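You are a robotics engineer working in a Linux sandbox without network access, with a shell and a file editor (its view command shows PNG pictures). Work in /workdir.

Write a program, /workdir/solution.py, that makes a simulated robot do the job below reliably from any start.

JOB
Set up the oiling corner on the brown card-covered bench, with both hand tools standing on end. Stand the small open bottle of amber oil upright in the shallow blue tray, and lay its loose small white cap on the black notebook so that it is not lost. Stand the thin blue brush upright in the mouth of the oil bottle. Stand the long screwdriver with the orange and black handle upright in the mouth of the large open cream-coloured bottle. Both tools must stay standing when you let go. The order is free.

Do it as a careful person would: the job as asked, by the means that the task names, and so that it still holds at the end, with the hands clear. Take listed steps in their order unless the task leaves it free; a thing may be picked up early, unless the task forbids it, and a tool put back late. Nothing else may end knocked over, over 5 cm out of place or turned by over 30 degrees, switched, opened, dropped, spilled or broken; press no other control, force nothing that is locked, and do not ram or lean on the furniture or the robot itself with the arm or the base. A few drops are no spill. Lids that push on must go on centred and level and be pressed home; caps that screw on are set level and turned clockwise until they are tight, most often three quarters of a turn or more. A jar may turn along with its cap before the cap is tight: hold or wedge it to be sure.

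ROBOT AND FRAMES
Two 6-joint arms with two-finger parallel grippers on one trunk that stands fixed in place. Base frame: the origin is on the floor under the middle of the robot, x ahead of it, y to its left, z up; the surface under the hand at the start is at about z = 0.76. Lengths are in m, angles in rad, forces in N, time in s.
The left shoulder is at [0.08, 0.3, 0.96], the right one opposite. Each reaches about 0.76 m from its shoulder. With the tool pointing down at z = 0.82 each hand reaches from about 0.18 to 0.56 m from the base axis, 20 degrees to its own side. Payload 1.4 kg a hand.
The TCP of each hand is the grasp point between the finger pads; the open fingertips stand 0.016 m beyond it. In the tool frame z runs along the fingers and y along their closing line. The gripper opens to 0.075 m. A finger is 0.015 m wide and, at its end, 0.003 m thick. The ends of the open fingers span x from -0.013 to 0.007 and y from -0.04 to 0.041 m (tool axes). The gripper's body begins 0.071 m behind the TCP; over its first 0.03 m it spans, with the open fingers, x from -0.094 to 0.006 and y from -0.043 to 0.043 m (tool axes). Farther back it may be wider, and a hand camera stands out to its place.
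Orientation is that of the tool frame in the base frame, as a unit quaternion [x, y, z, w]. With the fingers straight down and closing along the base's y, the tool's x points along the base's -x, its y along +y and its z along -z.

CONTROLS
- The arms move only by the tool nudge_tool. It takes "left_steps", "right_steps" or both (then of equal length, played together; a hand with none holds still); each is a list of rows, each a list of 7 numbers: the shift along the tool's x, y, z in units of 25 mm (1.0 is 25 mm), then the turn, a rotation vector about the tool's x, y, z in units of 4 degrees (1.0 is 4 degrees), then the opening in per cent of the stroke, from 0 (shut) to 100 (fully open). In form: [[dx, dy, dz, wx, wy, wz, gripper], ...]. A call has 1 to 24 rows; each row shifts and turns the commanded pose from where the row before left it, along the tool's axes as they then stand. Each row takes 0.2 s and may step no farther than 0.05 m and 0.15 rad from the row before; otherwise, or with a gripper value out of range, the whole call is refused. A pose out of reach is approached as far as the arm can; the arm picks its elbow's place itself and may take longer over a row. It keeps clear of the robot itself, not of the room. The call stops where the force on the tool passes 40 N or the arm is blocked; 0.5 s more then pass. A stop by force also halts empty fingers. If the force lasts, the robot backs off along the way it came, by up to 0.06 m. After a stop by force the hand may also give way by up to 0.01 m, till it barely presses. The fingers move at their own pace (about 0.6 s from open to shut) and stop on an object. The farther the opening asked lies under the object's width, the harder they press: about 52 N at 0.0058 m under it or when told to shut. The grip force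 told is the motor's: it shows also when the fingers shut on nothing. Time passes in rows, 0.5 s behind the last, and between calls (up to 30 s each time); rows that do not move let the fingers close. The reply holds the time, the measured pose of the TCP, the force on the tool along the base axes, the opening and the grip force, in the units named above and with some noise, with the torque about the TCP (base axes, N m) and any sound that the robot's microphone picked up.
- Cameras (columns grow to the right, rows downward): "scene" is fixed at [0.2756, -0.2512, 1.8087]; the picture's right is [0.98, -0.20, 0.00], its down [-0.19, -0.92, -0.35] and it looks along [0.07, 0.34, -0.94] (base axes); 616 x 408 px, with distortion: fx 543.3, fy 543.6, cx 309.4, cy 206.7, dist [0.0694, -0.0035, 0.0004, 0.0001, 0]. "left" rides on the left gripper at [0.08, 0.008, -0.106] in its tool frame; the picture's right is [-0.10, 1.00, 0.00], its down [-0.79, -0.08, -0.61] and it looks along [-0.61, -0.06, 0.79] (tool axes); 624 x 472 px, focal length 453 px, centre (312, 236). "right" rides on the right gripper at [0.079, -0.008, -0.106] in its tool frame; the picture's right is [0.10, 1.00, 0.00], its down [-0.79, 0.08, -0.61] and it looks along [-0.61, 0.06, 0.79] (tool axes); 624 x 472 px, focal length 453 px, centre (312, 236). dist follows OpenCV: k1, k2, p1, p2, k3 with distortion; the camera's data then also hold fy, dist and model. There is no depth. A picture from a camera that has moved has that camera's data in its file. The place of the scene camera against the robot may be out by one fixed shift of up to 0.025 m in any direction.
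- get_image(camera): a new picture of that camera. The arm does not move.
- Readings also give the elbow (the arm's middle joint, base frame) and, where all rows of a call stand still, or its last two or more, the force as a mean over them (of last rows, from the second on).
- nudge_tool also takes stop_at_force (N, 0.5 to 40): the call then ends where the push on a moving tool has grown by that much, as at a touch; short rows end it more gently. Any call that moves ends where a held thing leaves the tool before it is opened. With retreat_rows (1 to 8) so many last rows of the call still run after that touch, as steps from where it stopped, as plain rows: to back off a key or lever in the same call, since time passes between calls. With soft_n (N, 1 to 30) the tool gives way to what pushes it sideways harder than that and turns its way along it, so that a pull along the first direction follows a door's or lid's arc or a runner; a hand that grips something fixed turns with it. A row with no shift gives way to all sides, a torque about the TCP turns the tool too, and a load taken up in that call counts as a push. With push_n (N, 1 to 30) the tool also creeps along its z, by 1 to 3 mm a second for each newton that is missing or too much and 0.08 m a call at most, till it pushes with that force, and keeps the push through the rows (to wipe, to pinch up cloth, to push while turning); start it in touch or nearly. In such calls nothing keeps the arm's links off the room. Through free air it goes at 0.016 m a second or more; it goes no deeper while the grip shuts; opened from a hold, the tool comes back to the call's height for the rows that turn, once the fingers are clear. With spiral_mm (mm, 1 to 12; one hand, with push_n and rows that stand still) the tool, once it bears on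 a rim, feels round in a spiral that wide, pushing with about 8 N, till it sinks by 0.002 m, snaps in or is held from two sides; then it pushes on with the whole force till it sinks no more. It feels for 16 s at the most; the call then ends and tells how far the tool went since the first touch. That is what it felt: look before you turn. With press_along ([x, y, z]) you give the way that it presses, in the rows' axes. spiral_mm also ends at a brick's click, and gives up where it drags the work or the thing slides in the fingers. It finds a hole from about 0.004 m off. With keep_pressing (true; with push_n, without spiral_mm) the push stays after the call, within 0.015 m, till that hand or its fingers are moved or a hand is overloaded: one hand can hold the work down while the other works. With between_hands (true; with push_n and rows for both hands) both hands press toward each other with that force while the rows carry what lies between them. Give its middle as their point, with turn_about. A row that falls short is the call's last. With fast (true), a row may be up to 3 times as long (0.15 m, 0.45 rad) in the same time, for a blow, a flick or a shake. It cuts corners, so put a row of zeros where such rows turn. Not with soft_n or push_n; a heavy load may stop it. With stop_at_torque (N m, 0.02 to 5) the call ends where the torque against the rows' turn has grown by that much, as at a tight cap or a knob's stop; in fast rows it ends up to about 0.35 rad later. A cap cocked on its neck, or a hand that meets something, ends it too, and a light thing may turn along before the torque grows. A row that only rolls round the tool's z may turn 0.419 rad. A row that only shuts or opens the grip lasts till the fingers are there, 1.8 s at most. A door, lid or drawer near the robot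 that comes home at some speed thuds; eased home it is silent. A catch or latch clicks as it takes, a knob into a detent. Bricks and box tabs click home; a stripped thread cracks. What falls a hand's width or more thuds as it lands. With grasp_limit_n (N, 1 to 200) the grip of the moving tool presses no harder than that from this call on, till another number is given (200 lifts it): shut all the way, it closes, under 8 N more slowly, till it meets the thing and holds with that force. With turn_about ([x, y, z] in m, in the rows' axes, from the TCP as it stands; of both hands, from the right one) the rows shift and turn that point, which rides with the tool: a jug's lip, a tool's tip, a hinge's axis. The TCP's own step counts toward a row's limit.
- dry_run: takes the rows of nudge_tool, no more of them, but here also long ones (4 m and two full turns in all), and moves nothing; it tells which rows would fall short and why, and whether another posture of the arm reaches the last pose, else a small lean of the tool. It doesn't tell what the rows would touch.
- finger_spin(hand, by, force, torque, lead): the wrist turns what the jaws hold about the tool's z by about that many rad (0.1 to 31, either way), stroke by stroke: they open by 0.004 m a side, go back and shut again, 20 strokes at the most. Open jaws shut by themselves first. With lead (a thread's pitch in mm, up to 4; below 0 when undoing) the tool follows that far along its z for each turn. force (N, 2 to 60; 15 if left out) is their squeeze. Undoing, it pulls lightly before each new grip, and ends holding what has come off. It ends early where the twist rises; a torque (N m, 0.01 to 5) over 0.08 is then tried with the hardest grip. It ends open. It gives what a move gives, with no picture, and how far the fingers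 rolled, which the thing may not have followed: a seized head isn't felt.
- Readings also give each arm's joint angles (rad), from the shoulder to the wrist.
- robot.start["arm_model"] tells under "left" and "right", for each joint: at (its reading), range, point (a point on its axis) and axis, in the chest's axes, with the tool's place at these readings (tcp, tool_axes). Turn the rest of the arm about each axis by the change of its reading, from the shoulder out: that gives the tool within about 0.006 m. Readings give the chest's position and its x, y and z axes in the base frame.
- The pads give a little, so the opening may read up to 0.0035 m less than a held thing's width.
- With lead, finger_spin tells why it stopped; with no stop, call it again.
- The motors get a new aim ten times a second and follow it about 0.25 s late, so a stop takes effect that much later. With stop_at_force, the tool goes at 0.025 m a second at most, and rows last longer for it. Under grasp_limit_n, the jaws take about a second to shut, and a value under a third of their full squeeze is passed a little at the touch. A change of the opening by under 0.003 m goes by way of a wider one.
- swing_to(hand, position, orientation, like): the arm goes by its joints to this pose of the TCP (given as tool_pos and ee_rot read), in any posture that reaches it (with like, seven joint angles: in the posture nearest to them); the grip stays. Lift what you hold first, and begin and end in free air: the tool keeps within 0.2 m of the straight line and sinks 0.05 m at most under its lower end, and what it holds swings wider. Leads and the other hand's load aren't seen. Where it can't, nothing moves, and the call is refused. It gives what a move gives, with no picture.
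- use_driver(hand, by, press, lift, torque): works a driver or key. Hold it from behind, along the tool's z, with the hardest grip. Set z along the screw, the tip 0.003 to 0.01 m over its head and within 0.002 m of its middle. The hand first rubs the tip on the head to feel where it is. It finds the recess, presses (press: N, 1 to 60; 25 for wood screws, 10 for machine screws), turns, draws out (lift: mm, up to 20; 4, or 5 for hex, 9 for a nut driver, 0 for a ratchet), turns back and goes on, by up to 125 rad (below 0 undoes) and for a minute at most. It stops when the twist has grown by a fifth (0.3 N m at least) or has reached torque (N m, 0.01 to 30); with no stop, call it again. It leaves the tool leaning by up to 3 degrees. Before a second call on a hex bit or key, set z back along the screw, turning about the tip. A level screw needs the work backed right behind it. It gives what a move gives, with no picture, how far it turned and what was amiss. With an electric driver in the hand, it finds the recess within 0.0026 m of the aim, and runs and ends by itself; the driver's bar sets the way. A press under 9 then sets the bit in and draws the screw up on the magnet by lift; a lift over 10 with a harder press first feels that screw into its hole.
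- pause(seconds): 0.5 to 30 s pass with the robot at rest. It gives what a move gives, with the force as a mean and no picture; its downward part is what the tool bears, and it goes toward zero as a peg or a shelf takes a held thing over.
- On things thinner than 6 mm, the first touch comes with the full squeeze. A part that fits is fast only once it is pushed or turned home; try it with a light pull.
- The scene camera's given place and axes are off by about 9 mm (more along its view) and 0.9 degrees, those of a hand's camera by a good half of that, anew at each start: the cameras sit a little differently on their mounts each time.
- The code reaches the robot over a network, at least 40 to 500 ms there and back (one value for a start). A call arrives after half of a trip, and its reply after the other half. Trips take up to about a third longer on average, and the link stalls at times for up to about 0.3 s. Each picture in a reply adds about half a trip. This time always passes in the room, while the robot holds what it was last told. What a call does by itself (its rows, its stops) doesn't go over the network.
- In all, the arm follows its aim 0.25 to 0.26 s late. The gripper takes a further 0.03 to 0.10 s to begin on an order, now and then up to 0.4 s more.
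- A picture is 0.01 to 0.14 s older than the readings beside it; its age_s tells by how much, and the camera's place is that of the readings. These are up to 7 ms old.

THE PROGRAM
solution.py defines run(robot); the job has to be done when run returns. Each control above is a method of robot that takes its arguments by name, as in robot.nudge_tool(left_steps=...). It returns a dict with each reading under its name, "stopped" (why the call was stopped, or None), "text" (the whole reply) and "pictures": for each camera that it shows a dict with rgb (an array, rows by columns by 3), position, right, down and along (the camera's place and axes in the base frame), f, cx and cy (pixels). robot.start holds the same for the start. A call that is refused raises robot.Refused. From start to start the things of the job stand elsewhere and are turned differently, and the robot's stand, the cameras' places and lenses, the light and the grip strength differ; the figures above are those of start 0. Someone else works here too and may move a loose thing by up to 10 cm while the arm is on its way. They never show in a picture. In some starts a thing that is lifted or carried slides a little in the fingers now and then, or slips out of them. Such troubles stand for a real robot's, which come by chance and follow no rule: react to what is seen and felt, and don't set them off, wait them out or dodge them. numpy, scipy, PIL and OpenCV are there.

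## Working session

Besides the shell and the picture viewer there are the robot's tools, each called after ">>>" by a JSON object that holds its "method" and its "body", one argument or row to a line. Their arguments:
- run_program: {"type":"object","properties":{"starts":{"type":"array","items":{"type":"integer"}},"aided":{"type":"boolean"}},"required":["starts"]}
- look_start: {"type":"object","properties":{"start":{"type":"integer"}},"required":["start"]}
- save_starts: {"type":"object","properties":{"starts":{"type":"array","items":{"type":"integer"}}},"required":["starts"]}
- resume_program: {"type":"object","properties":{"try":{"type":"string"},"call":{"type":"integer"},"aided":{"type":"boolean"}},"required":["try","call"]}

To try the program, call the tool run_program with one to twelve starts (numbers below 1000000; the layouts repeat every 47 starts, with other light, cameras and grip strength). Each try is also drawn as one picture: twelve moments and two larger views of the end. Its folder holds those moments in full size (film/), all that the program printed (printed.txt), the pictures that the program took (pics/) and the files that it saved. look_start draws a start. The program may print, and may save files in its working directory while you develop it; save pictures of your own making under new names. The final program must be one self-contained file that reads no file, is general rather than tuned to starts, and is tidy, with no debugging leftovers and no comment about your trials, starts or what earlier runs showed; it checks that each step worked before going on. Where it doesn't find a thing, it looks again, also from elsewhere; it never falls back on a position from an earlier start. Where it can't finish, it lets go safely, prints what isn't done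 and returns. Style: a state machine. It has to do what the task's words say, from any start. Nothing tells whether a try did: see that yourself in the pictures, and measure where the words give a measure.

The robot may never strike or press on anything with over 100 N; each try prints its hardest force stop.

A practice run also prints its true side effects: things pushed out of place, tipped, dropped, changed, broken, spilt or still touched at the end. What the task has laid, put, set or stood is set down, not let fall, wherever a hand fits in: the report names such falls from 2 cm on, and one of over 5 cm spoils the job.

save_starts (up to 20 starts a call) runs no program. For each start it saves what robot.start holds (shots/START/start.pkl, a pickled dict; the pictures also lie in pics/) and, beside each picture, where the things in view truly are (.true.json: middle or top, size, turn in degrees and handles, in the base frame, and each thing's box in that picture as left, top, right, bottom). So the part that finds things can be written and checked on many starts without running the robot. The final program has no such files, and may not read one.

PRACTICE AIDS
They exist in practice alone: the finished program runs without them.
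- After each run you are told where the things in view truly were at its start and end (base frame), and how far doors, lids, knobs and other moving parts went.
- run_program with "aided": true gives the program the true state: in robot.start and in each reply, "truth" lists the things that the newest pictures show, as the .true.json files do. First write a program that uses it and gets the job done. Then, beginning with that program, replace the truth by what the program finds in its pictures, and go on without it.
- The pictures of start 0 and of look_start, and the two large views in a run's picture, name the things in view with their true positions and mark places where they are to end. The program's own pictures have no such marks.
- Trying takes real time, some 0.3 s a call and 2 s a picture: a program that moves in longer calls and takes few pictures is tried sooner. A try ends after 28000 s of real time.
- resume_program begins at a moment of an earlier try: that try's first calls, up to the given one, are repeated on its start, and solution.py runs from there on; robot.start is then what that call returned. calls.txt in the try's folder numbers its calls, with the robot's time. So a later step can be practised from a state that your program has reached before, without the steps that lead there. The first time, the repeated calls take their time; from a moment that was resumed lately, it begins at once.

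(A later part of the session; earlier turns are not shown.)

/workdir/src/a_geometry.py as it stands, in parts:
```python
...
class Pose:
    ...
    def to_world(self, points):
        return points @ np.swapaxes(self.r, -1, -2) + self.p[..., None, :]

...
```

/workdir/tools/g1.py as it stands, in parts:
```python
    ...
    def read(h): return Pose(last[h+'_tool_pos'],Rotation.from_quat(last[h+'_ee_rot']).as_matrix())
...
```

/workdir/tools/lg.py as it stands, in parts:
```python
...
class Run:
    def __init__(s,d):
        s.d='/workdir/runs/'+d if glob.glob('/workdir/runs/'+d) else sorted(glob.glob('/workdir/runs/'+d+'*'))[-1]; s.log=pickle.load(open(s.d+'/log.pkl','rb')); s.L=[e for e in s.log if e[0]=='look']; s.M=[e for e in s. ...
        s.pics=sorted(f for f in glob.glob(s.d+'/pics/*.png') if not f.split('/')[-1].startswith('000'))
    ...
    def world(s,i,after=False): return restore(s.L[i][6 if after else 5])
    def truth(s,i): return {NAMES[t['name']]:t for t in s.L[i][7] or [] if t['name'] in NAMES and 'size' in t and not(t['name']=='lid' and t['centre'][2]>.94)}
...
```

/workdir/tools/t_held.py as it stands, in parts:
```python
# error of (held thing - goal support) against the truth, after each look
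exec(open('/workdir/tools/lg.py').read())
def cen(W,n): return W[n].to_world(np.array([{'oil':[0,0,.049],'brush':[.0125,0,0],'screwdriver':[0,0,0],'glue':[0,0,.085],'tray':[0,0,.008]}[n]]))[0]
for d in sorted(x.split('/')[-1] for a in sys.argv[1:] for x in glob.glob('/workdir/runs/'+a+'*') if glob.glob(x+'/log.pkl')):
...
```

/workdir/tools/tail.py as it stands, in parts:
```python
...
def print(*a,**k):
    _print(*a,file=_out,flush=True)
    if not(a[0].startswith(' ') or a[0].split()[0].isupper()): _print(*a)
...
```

View /workdir/viz/a.png

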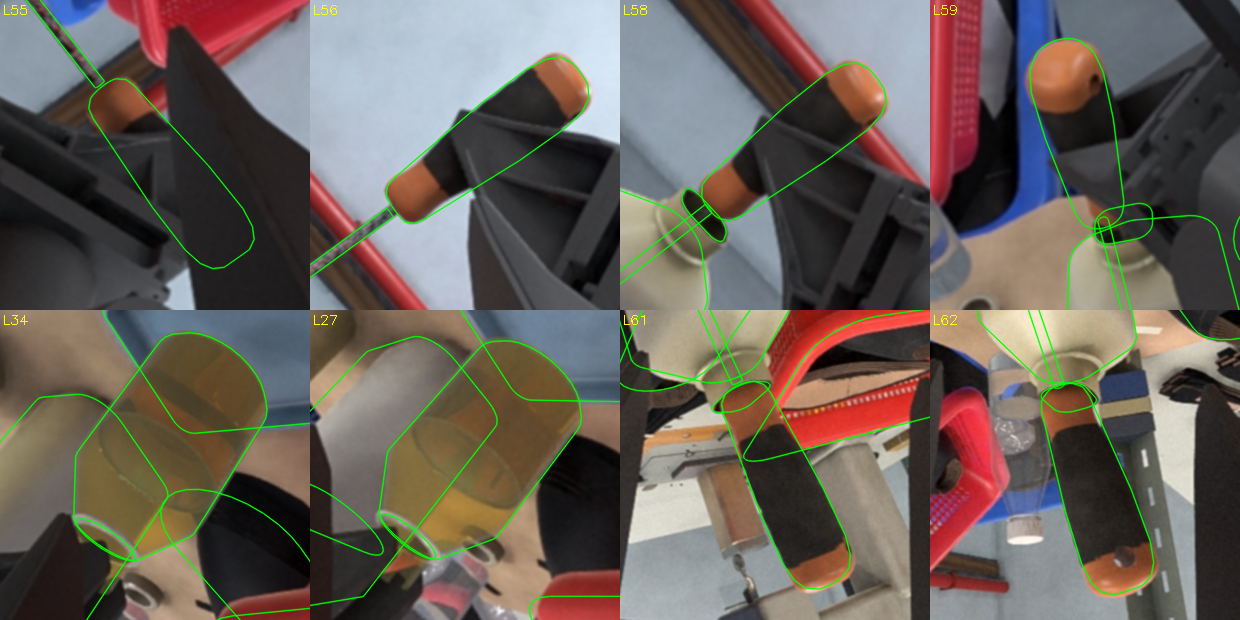

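```bash
cd /workdir; export OMP_NUM_THREADS=1 OPENBLAS_NUM_THREADS=1; cat > /tmp/a.py <<'E'
exec(open('/workdir/tools/lg.py').read())
C={'oil':[0,0,.049],'brush':[.0125,0,0],'screwdriver':[0,0,0],'glue':[0,0,.085],'tray':[0,0,.008],'cap':[0,0,.007]}
def cen(W,n): return W[n].to_world(np.array([C[n]]))[0]
for d in sorted(x.split('/')[-1] for x in glob.glob('/workdir/runs/0[12][178]_*') if glob.glob(x+'/log.pkl')):
    R=Run(d); T={}; line=d[:12].ljust(12); first=None
    for i,e in enumerate(R.L):
        now=R.truth(i); T.update(now); W=None
        if e[5]['held'] and 'screwdriver' in now and next(iter(e[5]['held'].values()))[0]=='screwdriver':
            W=R.world(i,True); h=next(iter(W.held)); er=lambda n:(cen(W,n)-T[n]['centre'])*1e3
            if first is None: first=1; line+=' glue-tray'+str((er('glue')-er('tray')).round().astype(int))
            if e[2]!='scene' and W['screwdriver'].r[2,0]<-.7: line+=' %s%s|%s'%('o' if e[2]==h else 'x',(er('screwdriver')-er('tray')).round().astype(int).tolist(),(er('glue')-er('tray'))[:2].round().astype(int).tolist())
    print(line.replace(', ',',')[:230])
E
python /tmp/a.py
```

```text
017_start11  glue-tray[3 1 1] o[13,0,0]|[3,1] x[11,2,-2]|[3,1] x[10,2,-1]|[3,1] x[10,1,1]|[3,1] x[11,2,2]|[3,1] x[7,4,2]|[3,1] x[8,3,2]|[3,1]
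017_start14  glue-tray[ 3  0 -2] o[11,3,2]|[3,0] x[10,2,1]|[3,0] x[10,1,1]|[3,0] x[6,-3,1]|[3,0] x[6,-2,0]|[3,0]
017_start17  glue-tray[0 0 0] o[10,-2,3]|[0,0] x[7,-3,1]|[0,0] x[6,-1,2]|[0,0] x[5,-3,1]|[0,0] x[6,-1,1]|[0,0] x[-1,4,-4]|[0,0] x[2,2,-5]|[0,0]
017_start23  glue-tray[ 2 -1 -1] o[11,-5,2]|[2,-1] x[9,-5,0]|[3,-1] x[9,-3,0]|[3,-1] x[7,-3,-1]|[3,-1] x[7,-2,-1]|[3,-1]
017_start3   glue-tray[ 3 -1 -2] o[12,1,0]|[3,-1] x[12,1,-1]|[3,-2] x[8,3,0]|[3,-2] x[8,4,0]|[3,-2] x[6,6,0]|[3,-2] x[5,5,0]|[3,-2]
017_start9   glue-tray[1 1 0] o[9,4,4]|[1,1] x[6,2,1]|[1,1] x[6,1,1]|[1,1] x[5,-2,1]|[1,1] x[5,-1,1]|[1,1]
018_start10  glue-tray[ 1 -1 -2] o[6,-7,0]|[1,-1] x[7,-8,-1]|[1,-1] x[8,-7,-1]|[1,-1] x[5,-5,-2]|[1,-1] x[5,-4,-1]|[1,-1]
018_start13  glue-tray[ 2 -1  0] o[0,2,4]|[2,-1] o[1,1,5]|[2,-1] o[4,-3,5]|[2,-1] o[4,-3,6]|[2,-1] o[4,-3,4]|[3,-1] x[8,-1,2]|[3,-1] x[6,-1,1]|[2,-1]
018_start18  glue-tray[ 3 -2 -1] o[10,-4,1]|[3,-2] x[9,-4,1]|[3,-2] x[8,-1,2]|[3,-2] x[8,-1,1]|[3,-2] x[9,-1,2]|[3,-2] x[6,-2,2]|[3,-2] x[6,-1,2]|[3,-2] x[6,-1,1]|[3,-2]
018_start4   glue-tray[ 2  1 -1] o[8,2,1]|[2,1] x[8,2,1]|[2,1] x[7,3,1]|[2,1] x[7,-1,1]|[2,1] x[7,0,3]|[2,1] x[5,-1,2]|[2,1]
018_start5   glue-tray[-1  4  1] o[2,1,1]|[-1,3] x[4,1,2]|[-1,3] x[4,3,2]|[-1,3] x[2,2,2]|[-1,3] x[3,3,1]|[-1,3]
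018_start7   glue-tray[ 1 -1 -2] o[10,-3,5]|[1,-1] x[8,-2,1]|[1,-1] x[6,-3,1]|[1,-1] o[7,-5,5]|[1,-1] x[5,-4,3]|[1,-1] x[6,-4,2]|[1,-1] o[9,-1,4]|[1,-1] x[8,-1,1]|[1,-1] x[6,-2,1]|[1,-1] o[9,-3,6]|[1,-1] x[7,-2,4]|[1,-1] x[6,-3,2]
021_start13  glue-tray[ 3 -2 -2] o[6,-3,5]|[3,-3] x[7,0,2]|[3,-3] x[7,0,3]|[3,-3] x[8,0,3]|[3,-3] x[5,2,5]|[3,-2] x[6,-2,1]|[3,-2]
021_start16  glue-tray[ 2 -1  1] o[5,-3,5]|[2,-1] x[6,-3,1]|[2,-1] x[6,-2,3]|[2,-1] x[5,1,2]|[2,-1] x[14,0,5]|[2,-1]
021_start2   glue-tray[ 1 -2  0] o[9,-4,5]|[1,-2] x[6,-3,3]|[1,-2] x[6,-3,2]|[1,-2] x[5,-4,0]|[1,-2] x[5,-4,0]|[1,-2]
021_start5   glue-tray[ 2 -1  1] o[4,-3,2]|[2,-1] x[5,1,3]|[2,-1] x[7,-1,2]|[2,-1] x[5,-2,1]|[2,-1] x[5,-3,1]|[2,-1]
021_start6   glue-tray[ 1 -2  0] o[8,-9,2]|[1,-2] x[6,-8,0]|[1,-2] x[5,-7,0]|[1,-2] x[3,-4,1]|[1,-2] x[3,-3,1]|[1,-2]
021_start8   glue-tray[ 0 -4  2] o[6,-3,0]|[0,-4] x[5,-3,3]|[0,-4] x[4,-3,4]|[0,-4] x[4,-1,3]|[0,-4] x[3,-1,4]|[0,-4] x[3,0,5]|[0,-4]
```

```bash
cd /workdir; wc -l src/*.py; cat tools/build.sh
```

```text
  141 src/a_geometry.py
  120 src/b_shapes.py
  185 src/c_vision.py
  388 src/d_world.py
  294 src/e_planning.py
  101 src/f_motion.py
  367 src/g_job.py
 1596 total
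#!/bin/bash
# build.sh [final]
cd /workdir; cat src/*.py > solution.py; [ "$1" = final ] || cat tools/tail.py >> solution.py; python -c "import ast;ast.parse(open('solution.py').read())" && wc -l solution.py
```

```bash
cd /workdir; cat src/g_job.py
```

```text
# ------------------------------------------------------------------ the job

STEPS = {"cap": "laying the white cap on the notebook", "oil": "standing the oil bottle in the tray",
         "brush": "standing the brush in the oil bottle", "screwdriver": "standing the screwdriver in the cream bottle"}
FROM_ABOVE, FROM_ASIDE = np.radians([40, 80]), np.radians([22, 55])
UPRIGHT = np.radians(23)
MOST_FAILURES, MOST_ROUNDS = 6, 45


def parked(hand):
    return backward(hand, Pose([0.24, 0.52 * SIDE[hand], 1.04], spin(2, 0.9 * SIDE[hand]) @ spin(1, 2.75)))


class Job:
    """The state machine. Each state is a method that returns the next one, and raises Trouble if its step failed."""

    def __init__(self, robot):
        self.robot, self.world = robot, World(robot.start)
        self.arms = Arms(robot, self.world)
        self.done, self.given_up, self.in_sight, self.doubted = set(), set(), set(), set()
        self.failures, self.prepared, self.placed = (collections.Counter() for _ in range(3))
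        self.name = self.move = self.bench = self.glue_home = self.way_out = None
        self.rounds, self.rechecked, self.views = 0, False, []

    def run(self):
        state = self.clear_the_view
        while state:
            try:
                state = state()
            except Trouble as trouble:
                print(f"{state.__name__}: {trouble}")
                self.failures[self.name] += 1
                self.rounds += 1
                if self.move:
                    self.world.mishaps.append((self.move.hand, self.world.tcp(self.move.hand)))
                state = self.recover if self.rounds < MOST_ROUNDS + 8 else None
        for name, step in STEPS.items():
            if name not in self.done:
                print("Not done:", step)

    # ---- looking and going

    def look(self, camera, missing=()):
        return self.world.observe(camera, self.robot.get_image(camera=camera)["pictures"][camera], missing)

    def look_over(self):
        self.in_sight = self.look("scene", [name for name in KINDS if name not in self.world.kinds]).measured

    def points_of(self, name):
        """Points that should be in a picture of a thing."""
        kind = self.world.kinds[name]
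        ends = np.array([kind.points.min(0), kind.points.max(0)]) - kind.middle
        return self.world[name].to_world(kind.middle + ends * ([1, 0, 0] if name in TOOLS else [0.5, 0, 1]))

    def look_at(self, hands, points, elevations, names, reserved=NO_BALLS, missing=()):
        """Take a picture of some points from a viewpoint unlike those in self.views; returns the things seen."""
        options = [view for hand in hands
                   for view in Planner(self.world, hand, reserved).viewpoints(points, elevations, self.views, names)]
        for _, hand, q, way in sorted(options, key=lambda view: -view[0]):
            route = Planner(self.world, hand).free_route(q, hand_balls(STROKE))
            if route is not None:
                self.arms.grip(hand, STROKE)
                self.arms.travel(hand, route)
                self.views.append((q, way))
                return self.look(hand, missing).measured
        return set()

    def inspect(self, name):
        """Whether a hand's camera finds a thing about where it is expected; a standing tool is measured twice."""
        self.views, standing, sightings = [], self.world.free(name), 0
        for _ in range(4):
            names = [name, GOALS[name].support] if standing else [name]
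            sightings += name in self.look_at(SIDE, self.points_of(name), FROM_ASIDE if standing else FROM_ABOVE, names)
            if sightings > standing:
                break
        return sightings > 0

    def search_for(self, name):
        """Look for a thing all over the bench, and for a tool also in its bottle."""
        self.world.forget(name)
        self.park()
        if name in self.look("scene", [name]).measured:
            return True
        if name in TOOLS and GOALS[name].support in self.world.kinds:
            self.world.stand(name, GOALS[name].placed(self.world)[0])
            if self.inspect(name):
                return True
            self.world.forget(name)
        for x, y in ((0.35, -0.1), (0.52, -0.2), (0.35, 0.15), (0.5, 0.0), (0.62, -0.25), (0.32, -0.28)):
            self.views = []
            if name in self.look_at(SIDE, np.array([[x, y, BENCH + 0.05]]), FROM_ABOVE, [], missing=[name]):
                return True
        return False

    def park(self, hands=SIDE):
        """Bring empty hands out of the way, one after the other."""
        for hand in list(hands) * 2:
            if norm(self.world.q[hand] - parked(hand)) > 0.1:
                route = Planner(self.world, hand).free_route(parked(hand), self.world.tool_balls(hand))
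                if route is not None:
                    self.arms.travel(hand, route)
        if any(norm(self.world.q[hand] - parked(hand)) > 0.1 for hand in hands):
            raise Trouble("no clear way to the side")

    def lean(self, name):
        return np.arccos(np.clip(-self.world[name].r[2, 0], -1, 1))

    def in_place(self, name):
        world, support = self.world, GOALS[name].support
        if name not in world.kinds or support not in world.kinds:
            return False
        if name not in TOOLS:
            return world.inside(support, world[name].p[None], 0.02)[0]
        point, height = (BRUSH_END + 0.015, OIL_MOUTH) if name == "brush" else (0.0, GLUE_MOUTH)
        off = world[support].to_local(world[name].to_world(np.array([[point, 0, 0]])))[0] - UP * height
        return norm(off[:2]) < 0.013 and abs(off[2]) < 0.012 and self.lean(name) < UPRIGHT

    def check_surroundings(self):
        """Make sure that the thing to be taken is still there, and that none of its neighbours has been moved."""
        world, name = self.world, self.move.name
        scene, close = self.look("scene"), self.look(self.move.hand)
        if name not in scene.there | close.there:
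            raise Trouble(f"the {KINDS[name].label} is not where it was")
        for near in (scene.gone | close.gone) & set(JOB_THINGS) - scene.there - close.there - self.doubted:
            if norm(world[near].p - world[name].p) < 0.25:
                self.doubted.add(near)
                raise Trouble(f"the {KINDS[near].label} seems to have been moved")

    def check_hold(self):
        move = self.move
        if not -0.0075 < self.world.width[move.hand] - move.hold.width < 0.005:
            raise Trouble(f"the fingers don't hold the {KINDS[move.name].label}")

    def end_pose(self, height):
        """The TCP's pose with the held thing at some height over its end."""
        move = self.move
        return move.goal.placed(self.world)[move.end].shifted(UP * height) @ self.world.held[move.hand][1].inverse()

    def watch(self):
        """Measure the held thing against its goal with the other hand's camera, from two sides."""
        world, move = self.world, self.move
        end = move.goal.placed(world)[move.end]
        points = np.vstack([self.points_of(move.name).mean(0), self.points_of(move.name)[1], end.p])
        if move.name in TOOLS and move.goal.on_end:
            points[2, 2] = self.points_of(move.goal.support)[1, 2]
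            points[1, 2] = max(points[1:, 2])
        sweep = [world.arm_balls(move.hand, world.joints_for(move.hand, tcp), hand_balls(move.hold.opening)) for tcp in (
            self.end_pose(0.0), self.end_pose(0.05), self.end_pose(0.0).shifted(-APPROACH * self.end_pose(0.0).r[:, 2]))]
        reserved, names = np.vstack([np.column_stack(balls) for balls in sweep]), [move.name, move.goal.support]
        self.views = self.views[-1:]
        sightings = [self.look("scene").there] + [self.look(other(move.hand)).measured for _ in self.views]
        needed = 2 if move.goal.on_end else int(move.goal.support == "tray")
        for _ in range(4):
            goal_seen = move.goal.support is None or any(move.goal.support in seen for seen in sightings)
            if goal_seen and sum(move.name in seen for seen in sightings[1:]) >= needed:
                break
            sightings.append(self.look_at([other(move.hand)], points, FROM_ASIDE, names, reserved))
        self.check_hold()
        for name in names[not move.goal.on_end:]:
            if name and not any(name in seen for seen in sightings):
                raise Trouble(f"the {KINDS[name].label} is not to be seen at the goal")

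    # ---- states

    def clear_the_view(self):
        for hand in SIDE:
            self.world.view(hand, self.robot.start["pictures"][hand])
            raised = self.world.q[hand] - [0, 0.38, 0, 0, 0, 0]
            self.arms.travel(hand, np.linspace(self.world.q[hand], raised, 10))
            self.arms.travel(hand, np.linspace(raised, parked(hand), 30))
        return self.survey

    def survey(self):
        """Find the things, then look at them with both hands, which shows the errors of the arms and cameras."""
        for _ in range(2):
            self.look_over()
        for name in JOB_THINGS:
            if name not in self.world.kinds:
                self.search_for(name)
        known = [name for name in JOB_THINGS if name in self.world.kinds]
        for hand in SIDE:
            self.park()
            self.views = []
            for name in ("tray", "glue", "brush", "oil", "screwdriver"):
                if name in known:
                    self.look_at([hand], self.points_of(name), FROM_ABOVE, [name])
        corners = [self.world[name].to_world(KINDS[name].points)[:, :2] for name in known]
        self.bench = cv2.convexHull(np.vstack(corners + [[[0.4, 0.0]]]).astype(np.float32))
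        return self.choose

    def choose(self):
        """Pick the next step. Steps that keep failing wait for the others; at the end all are checked once more."""
        self.move, self.rounds = None, self.rounds + 1
        self.park()
        self.look_over()
        self.done = {name for name in self.done if self.in_place(name)}
        if self.done | self.given_up == set(STEPS) and not self.rechecked:
            self.done, self.given_up, self.rechecked = self.done & {self.name}, set(), True
        left = [name for name in STEPS if name not in self.done | self.given_up]
        if not left or self.rounds > MOST_ROUNDS:
            return None
        self.name = "oil" if "oil" in left and "cap" not in left else min(left, key=lambda name: self.failures[name] // 3)
        return self.find

    def find(self):
        """Make sure of where the thing and its goal are, and see whether it is there already."""
        if self.failures[self.name] >= MOST_FAILURES:
            self.given_up.add(self.name)
        for name in (GOALS[self.name].support, self.name):
            seen = name in self.in_sight and not self.world.free(name)
            if not (seen or name in self.world.kinds and self.inspect(name) or self.search_for(name)):
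                raise Trouble(f"the {KINDS[name].label} is nowhere to be seen")
        if self.in_place(self.name):
            self.done.add(self.name)
        return self.choose if self.name in self.done | self.given_up else self.plan

    def plan(self):
        world = self.world
        self.park()
        if "glue" in world.kinds and (self.glue_home is None or norm(world["glue"].p - self.glue_home.p) > 0.048):
            self.glue_home = world["glue"]
        self.move = best_move(world, self.name, GOALS[self.name])
        merit = self.move.merit if self.move else -np.inf
        if merit < EASY and self.prepared[self.name] < 2 + (not self.move):
            self.move = preparing_move(world, self.name, merit + 0.25, self.bench, self.glue_home) or self.move
        if not self.move:
            raise Trouble(f"there is no room for {STEPS[self.name]}")
        return self.reach

    def reach(self):
        """Bring the open fingers round the thing, looking on the way whether it is still there."""
        world, arms, move = self.world, self.arms, self.move
        planner = Planner(world, move.hand)
        route, planned = planner.route_to_take(move), planner.grip_pose(move)
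        if route is None:
            raise Trouble("no clear way to the " + KINDS[move.name].label)
        arms.grip(move.hand, move.hold.opening)
        arms.travel(move.hand, route)
        self.check_surroundings()
        for share, tolerance in ((1.0, 0.003), (0.4, 0.003), (0.15, 0.0017)):
            tcp = planner.grip_pose(move)
            if norm(planned.step_to(tcp) * [1, 1, 1, 0.1, 0.1, 0.1]) > 0.015 or planner.ease(
                    tcp[None], move.away, move.hold.opening, planner.obstacles())[0] < -0.15:
                raise Trouble(f"things have moved about the {KINDS[move.name].label}")
            arms.settle(move.hand, tcp.shifted(move.away * share), tolerance)
            self.way_out = move.hand, tcp.shifted(move.away)
            if share == 0.4 and move.name in self.look(move.hand).gone and move.name not in self.doubted:
                self.doubted.add(move.name)
                raise Trouble(f"the {KINDS[move.name].label} seems to have been moved")
        press = 0.0015 if move.name == "brush" and not world.free("brush") else 0.0
        if arms.settle(move.hand, tcp.shifted(-UP * press), 0.002 + press, 2) > 0.008:
            raise Trouble("something is in the fingers' way")
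        return self.grasp

    def grasp(self):
        world, arms, move = self.world, self.arms, self.move
        planner = Planner(world, move.hand)
        planned, lift = planner.grip_pose(move), planner.lift(move.name)
        arms.grip(move.hand, 0, move.hold.squeeze)
        self.check_hold()
        grip = (planned.inverse() @ world[move.name]).shifted(world.tcp(move.hand).to_local(planned.p[None])[0] * [1, 0, 1])
        world.take(move.hand, move.name, grip)
        self.way_out = move.hand, world.tcp(move.hand).shifted(lift)
        arms.settle(*self.way_out, 0.004, 2)
        self.way_out = None
        self.check_hold()
        self.look(move.hand)
        return self.carry

    def carry(self):
        """Bring the held thing over the pose of its goal that suits the grip best."""
        world, move = self.world, self.move
        planner, grip = Planner(world, move.hand), world.held[move.hand][1]
        merits = planner.merits(move.name, move.hold, grip, move.goal, world.tcp(move.hand))
        for end in np.argsort(-merits)[[0, 1, 3, 6, 10, 15]] if len(merits) > 15 else np.argsort(-merits):
            self.move = move._replace(end=end)
            route = planner.carrying_route(self.move, grip, world[move.name]) if merits[end] > -np.inf else None
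            if route is not None:
                self.arms.travel(move.hand, route)
                self.check_hold()
                self.look(move.hand)
                self.views = []
                return self.align
        raise Trouble(f"no clear way for the {KINDS[move.name].label}")

    def align(self):
        """Correct the held thing's pose over its goal until what is seen agrees with it."""
        world, move = self.world, self.move
        planner = Planner(world, move.hand)
        for _ in range(3):
            before = move.goal.placed(world)[move.end]
            self.watch()
            moved = norm(move.goal.placed(world)[move.end].p - before.p) > 0.012
            if moved or planner.ease_of_placing(move.name, move.hold, self.end_pose(0.0)[None], move.goal)[0] < -0.1:
                self.rounds += 1
                if self.rounds > MOST_ROUNDS:
                    break
                self.park([other(move.hand)])
                return self.carry
            miss = self.arms.miss(move.hand, self.end_pose(move.goal.drop))
            self.arms.settle(move.hand, self.end_pose(move.goal.drop), 0.0015)
            if miss < 0.01 or not move.goal.on_end:
                return self.lower
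        raise Trouble(f"the {KINDS[move.name].label} does not come to rest over its goal")

    def lower(self):
        """Lower in short stretches. The screwdriver's collar is centred by sight just above the rim."""
        arms, move = self.arms, self.move
        self.way_out = move.hand, self.world.tcp(move.hand)
        for height in np.linspace(move.goal.drop, 0.009, 2 + int(move.goal.drop / 0.025))[1:]:
            if arms.settle(move.hand, self.end_pose(height), 0.002, 3) > 0.008:
                raise Trouble(f"the {KINDS[move.name].label} has met something")
        if move.name == "screwdriver" and move.goal.on_end:
            self.watch()
            arms.settle(move.hand, self.end_pose(0.005), 0.0008, 8)
        tips_low = move.name in TOOLS and not move.goal.on_end
        arms.settle(move.hand, self.end_pose(0.002 * tips_low), 0.0015, 1 if move.goal.on_end else 2)
        self.check_hold()
        return self.let_go

    def let_go(self):
        world, move = self.world, self.move
        tcp, pose = world.tcp(move.hand), move.goal.placed(world)[move.end]
        self.way_out = move.hand, tcp.shifted(Planner(world, move.hand).way_back(move.name, move.hold, tcp[None], move.goal)[1][0])
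        if not move.goal.on_end and self.arms.strain(move.hand) > 0.016:
            self.arms.relax(move.hand)
        self.arms.grip(move.hand, move.hold.opening)
        del world.held[move.hand]
        if move.goal.on_end:
            world.stand(move.name, pose.shifted(-UP * BRUSH_DROP * (move.name == "brush")))
        else:
            world.place(move.name, pose, 0.3)
        self.arms.glide(*self.way_out)
        self.way_out = None
        if move.goal.support is None:
            self.prepared[self.name] += 1
        else:
            self.failures[self.name] += self.placed[self.name] > 0
            self.placed[self.name] += 1
        return self.choose

    def recover(self):
        """Back out of where the hand is. A thing that is still held goes on to its goal once more, or is put aside."""
        world, move = self.world, self.move
        way_out, self.way_out = self.way_out, None
        holding = move is not None and move.hand in world.held
        if holding and world.width[move.hand] < move.hold.width / 2:
            del world.held[move.hand]
            world.forget(move.name)
            holding = False
        if move and not holding:
            self.arms.grip(move.hand, move.hold.opening)
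        if way_out:
            self.arms.glide(*way_out)
        if not holding:
            return self.choose if self.bench is not None else self.survey
        self.park([other(move.hand)])
        self.look("scene")
        if move.goal.support is None or self.failures[self.name] % 2 == 0:
            poses = spare_places(world, move.name, self.bench)
            self.move = move._replace(goal=Goal(None, poses, 0.035, 3 * norm(poses.p - world[move.name].p)))
        return self.carry


def run(robot):
    Job(robot).run()
```

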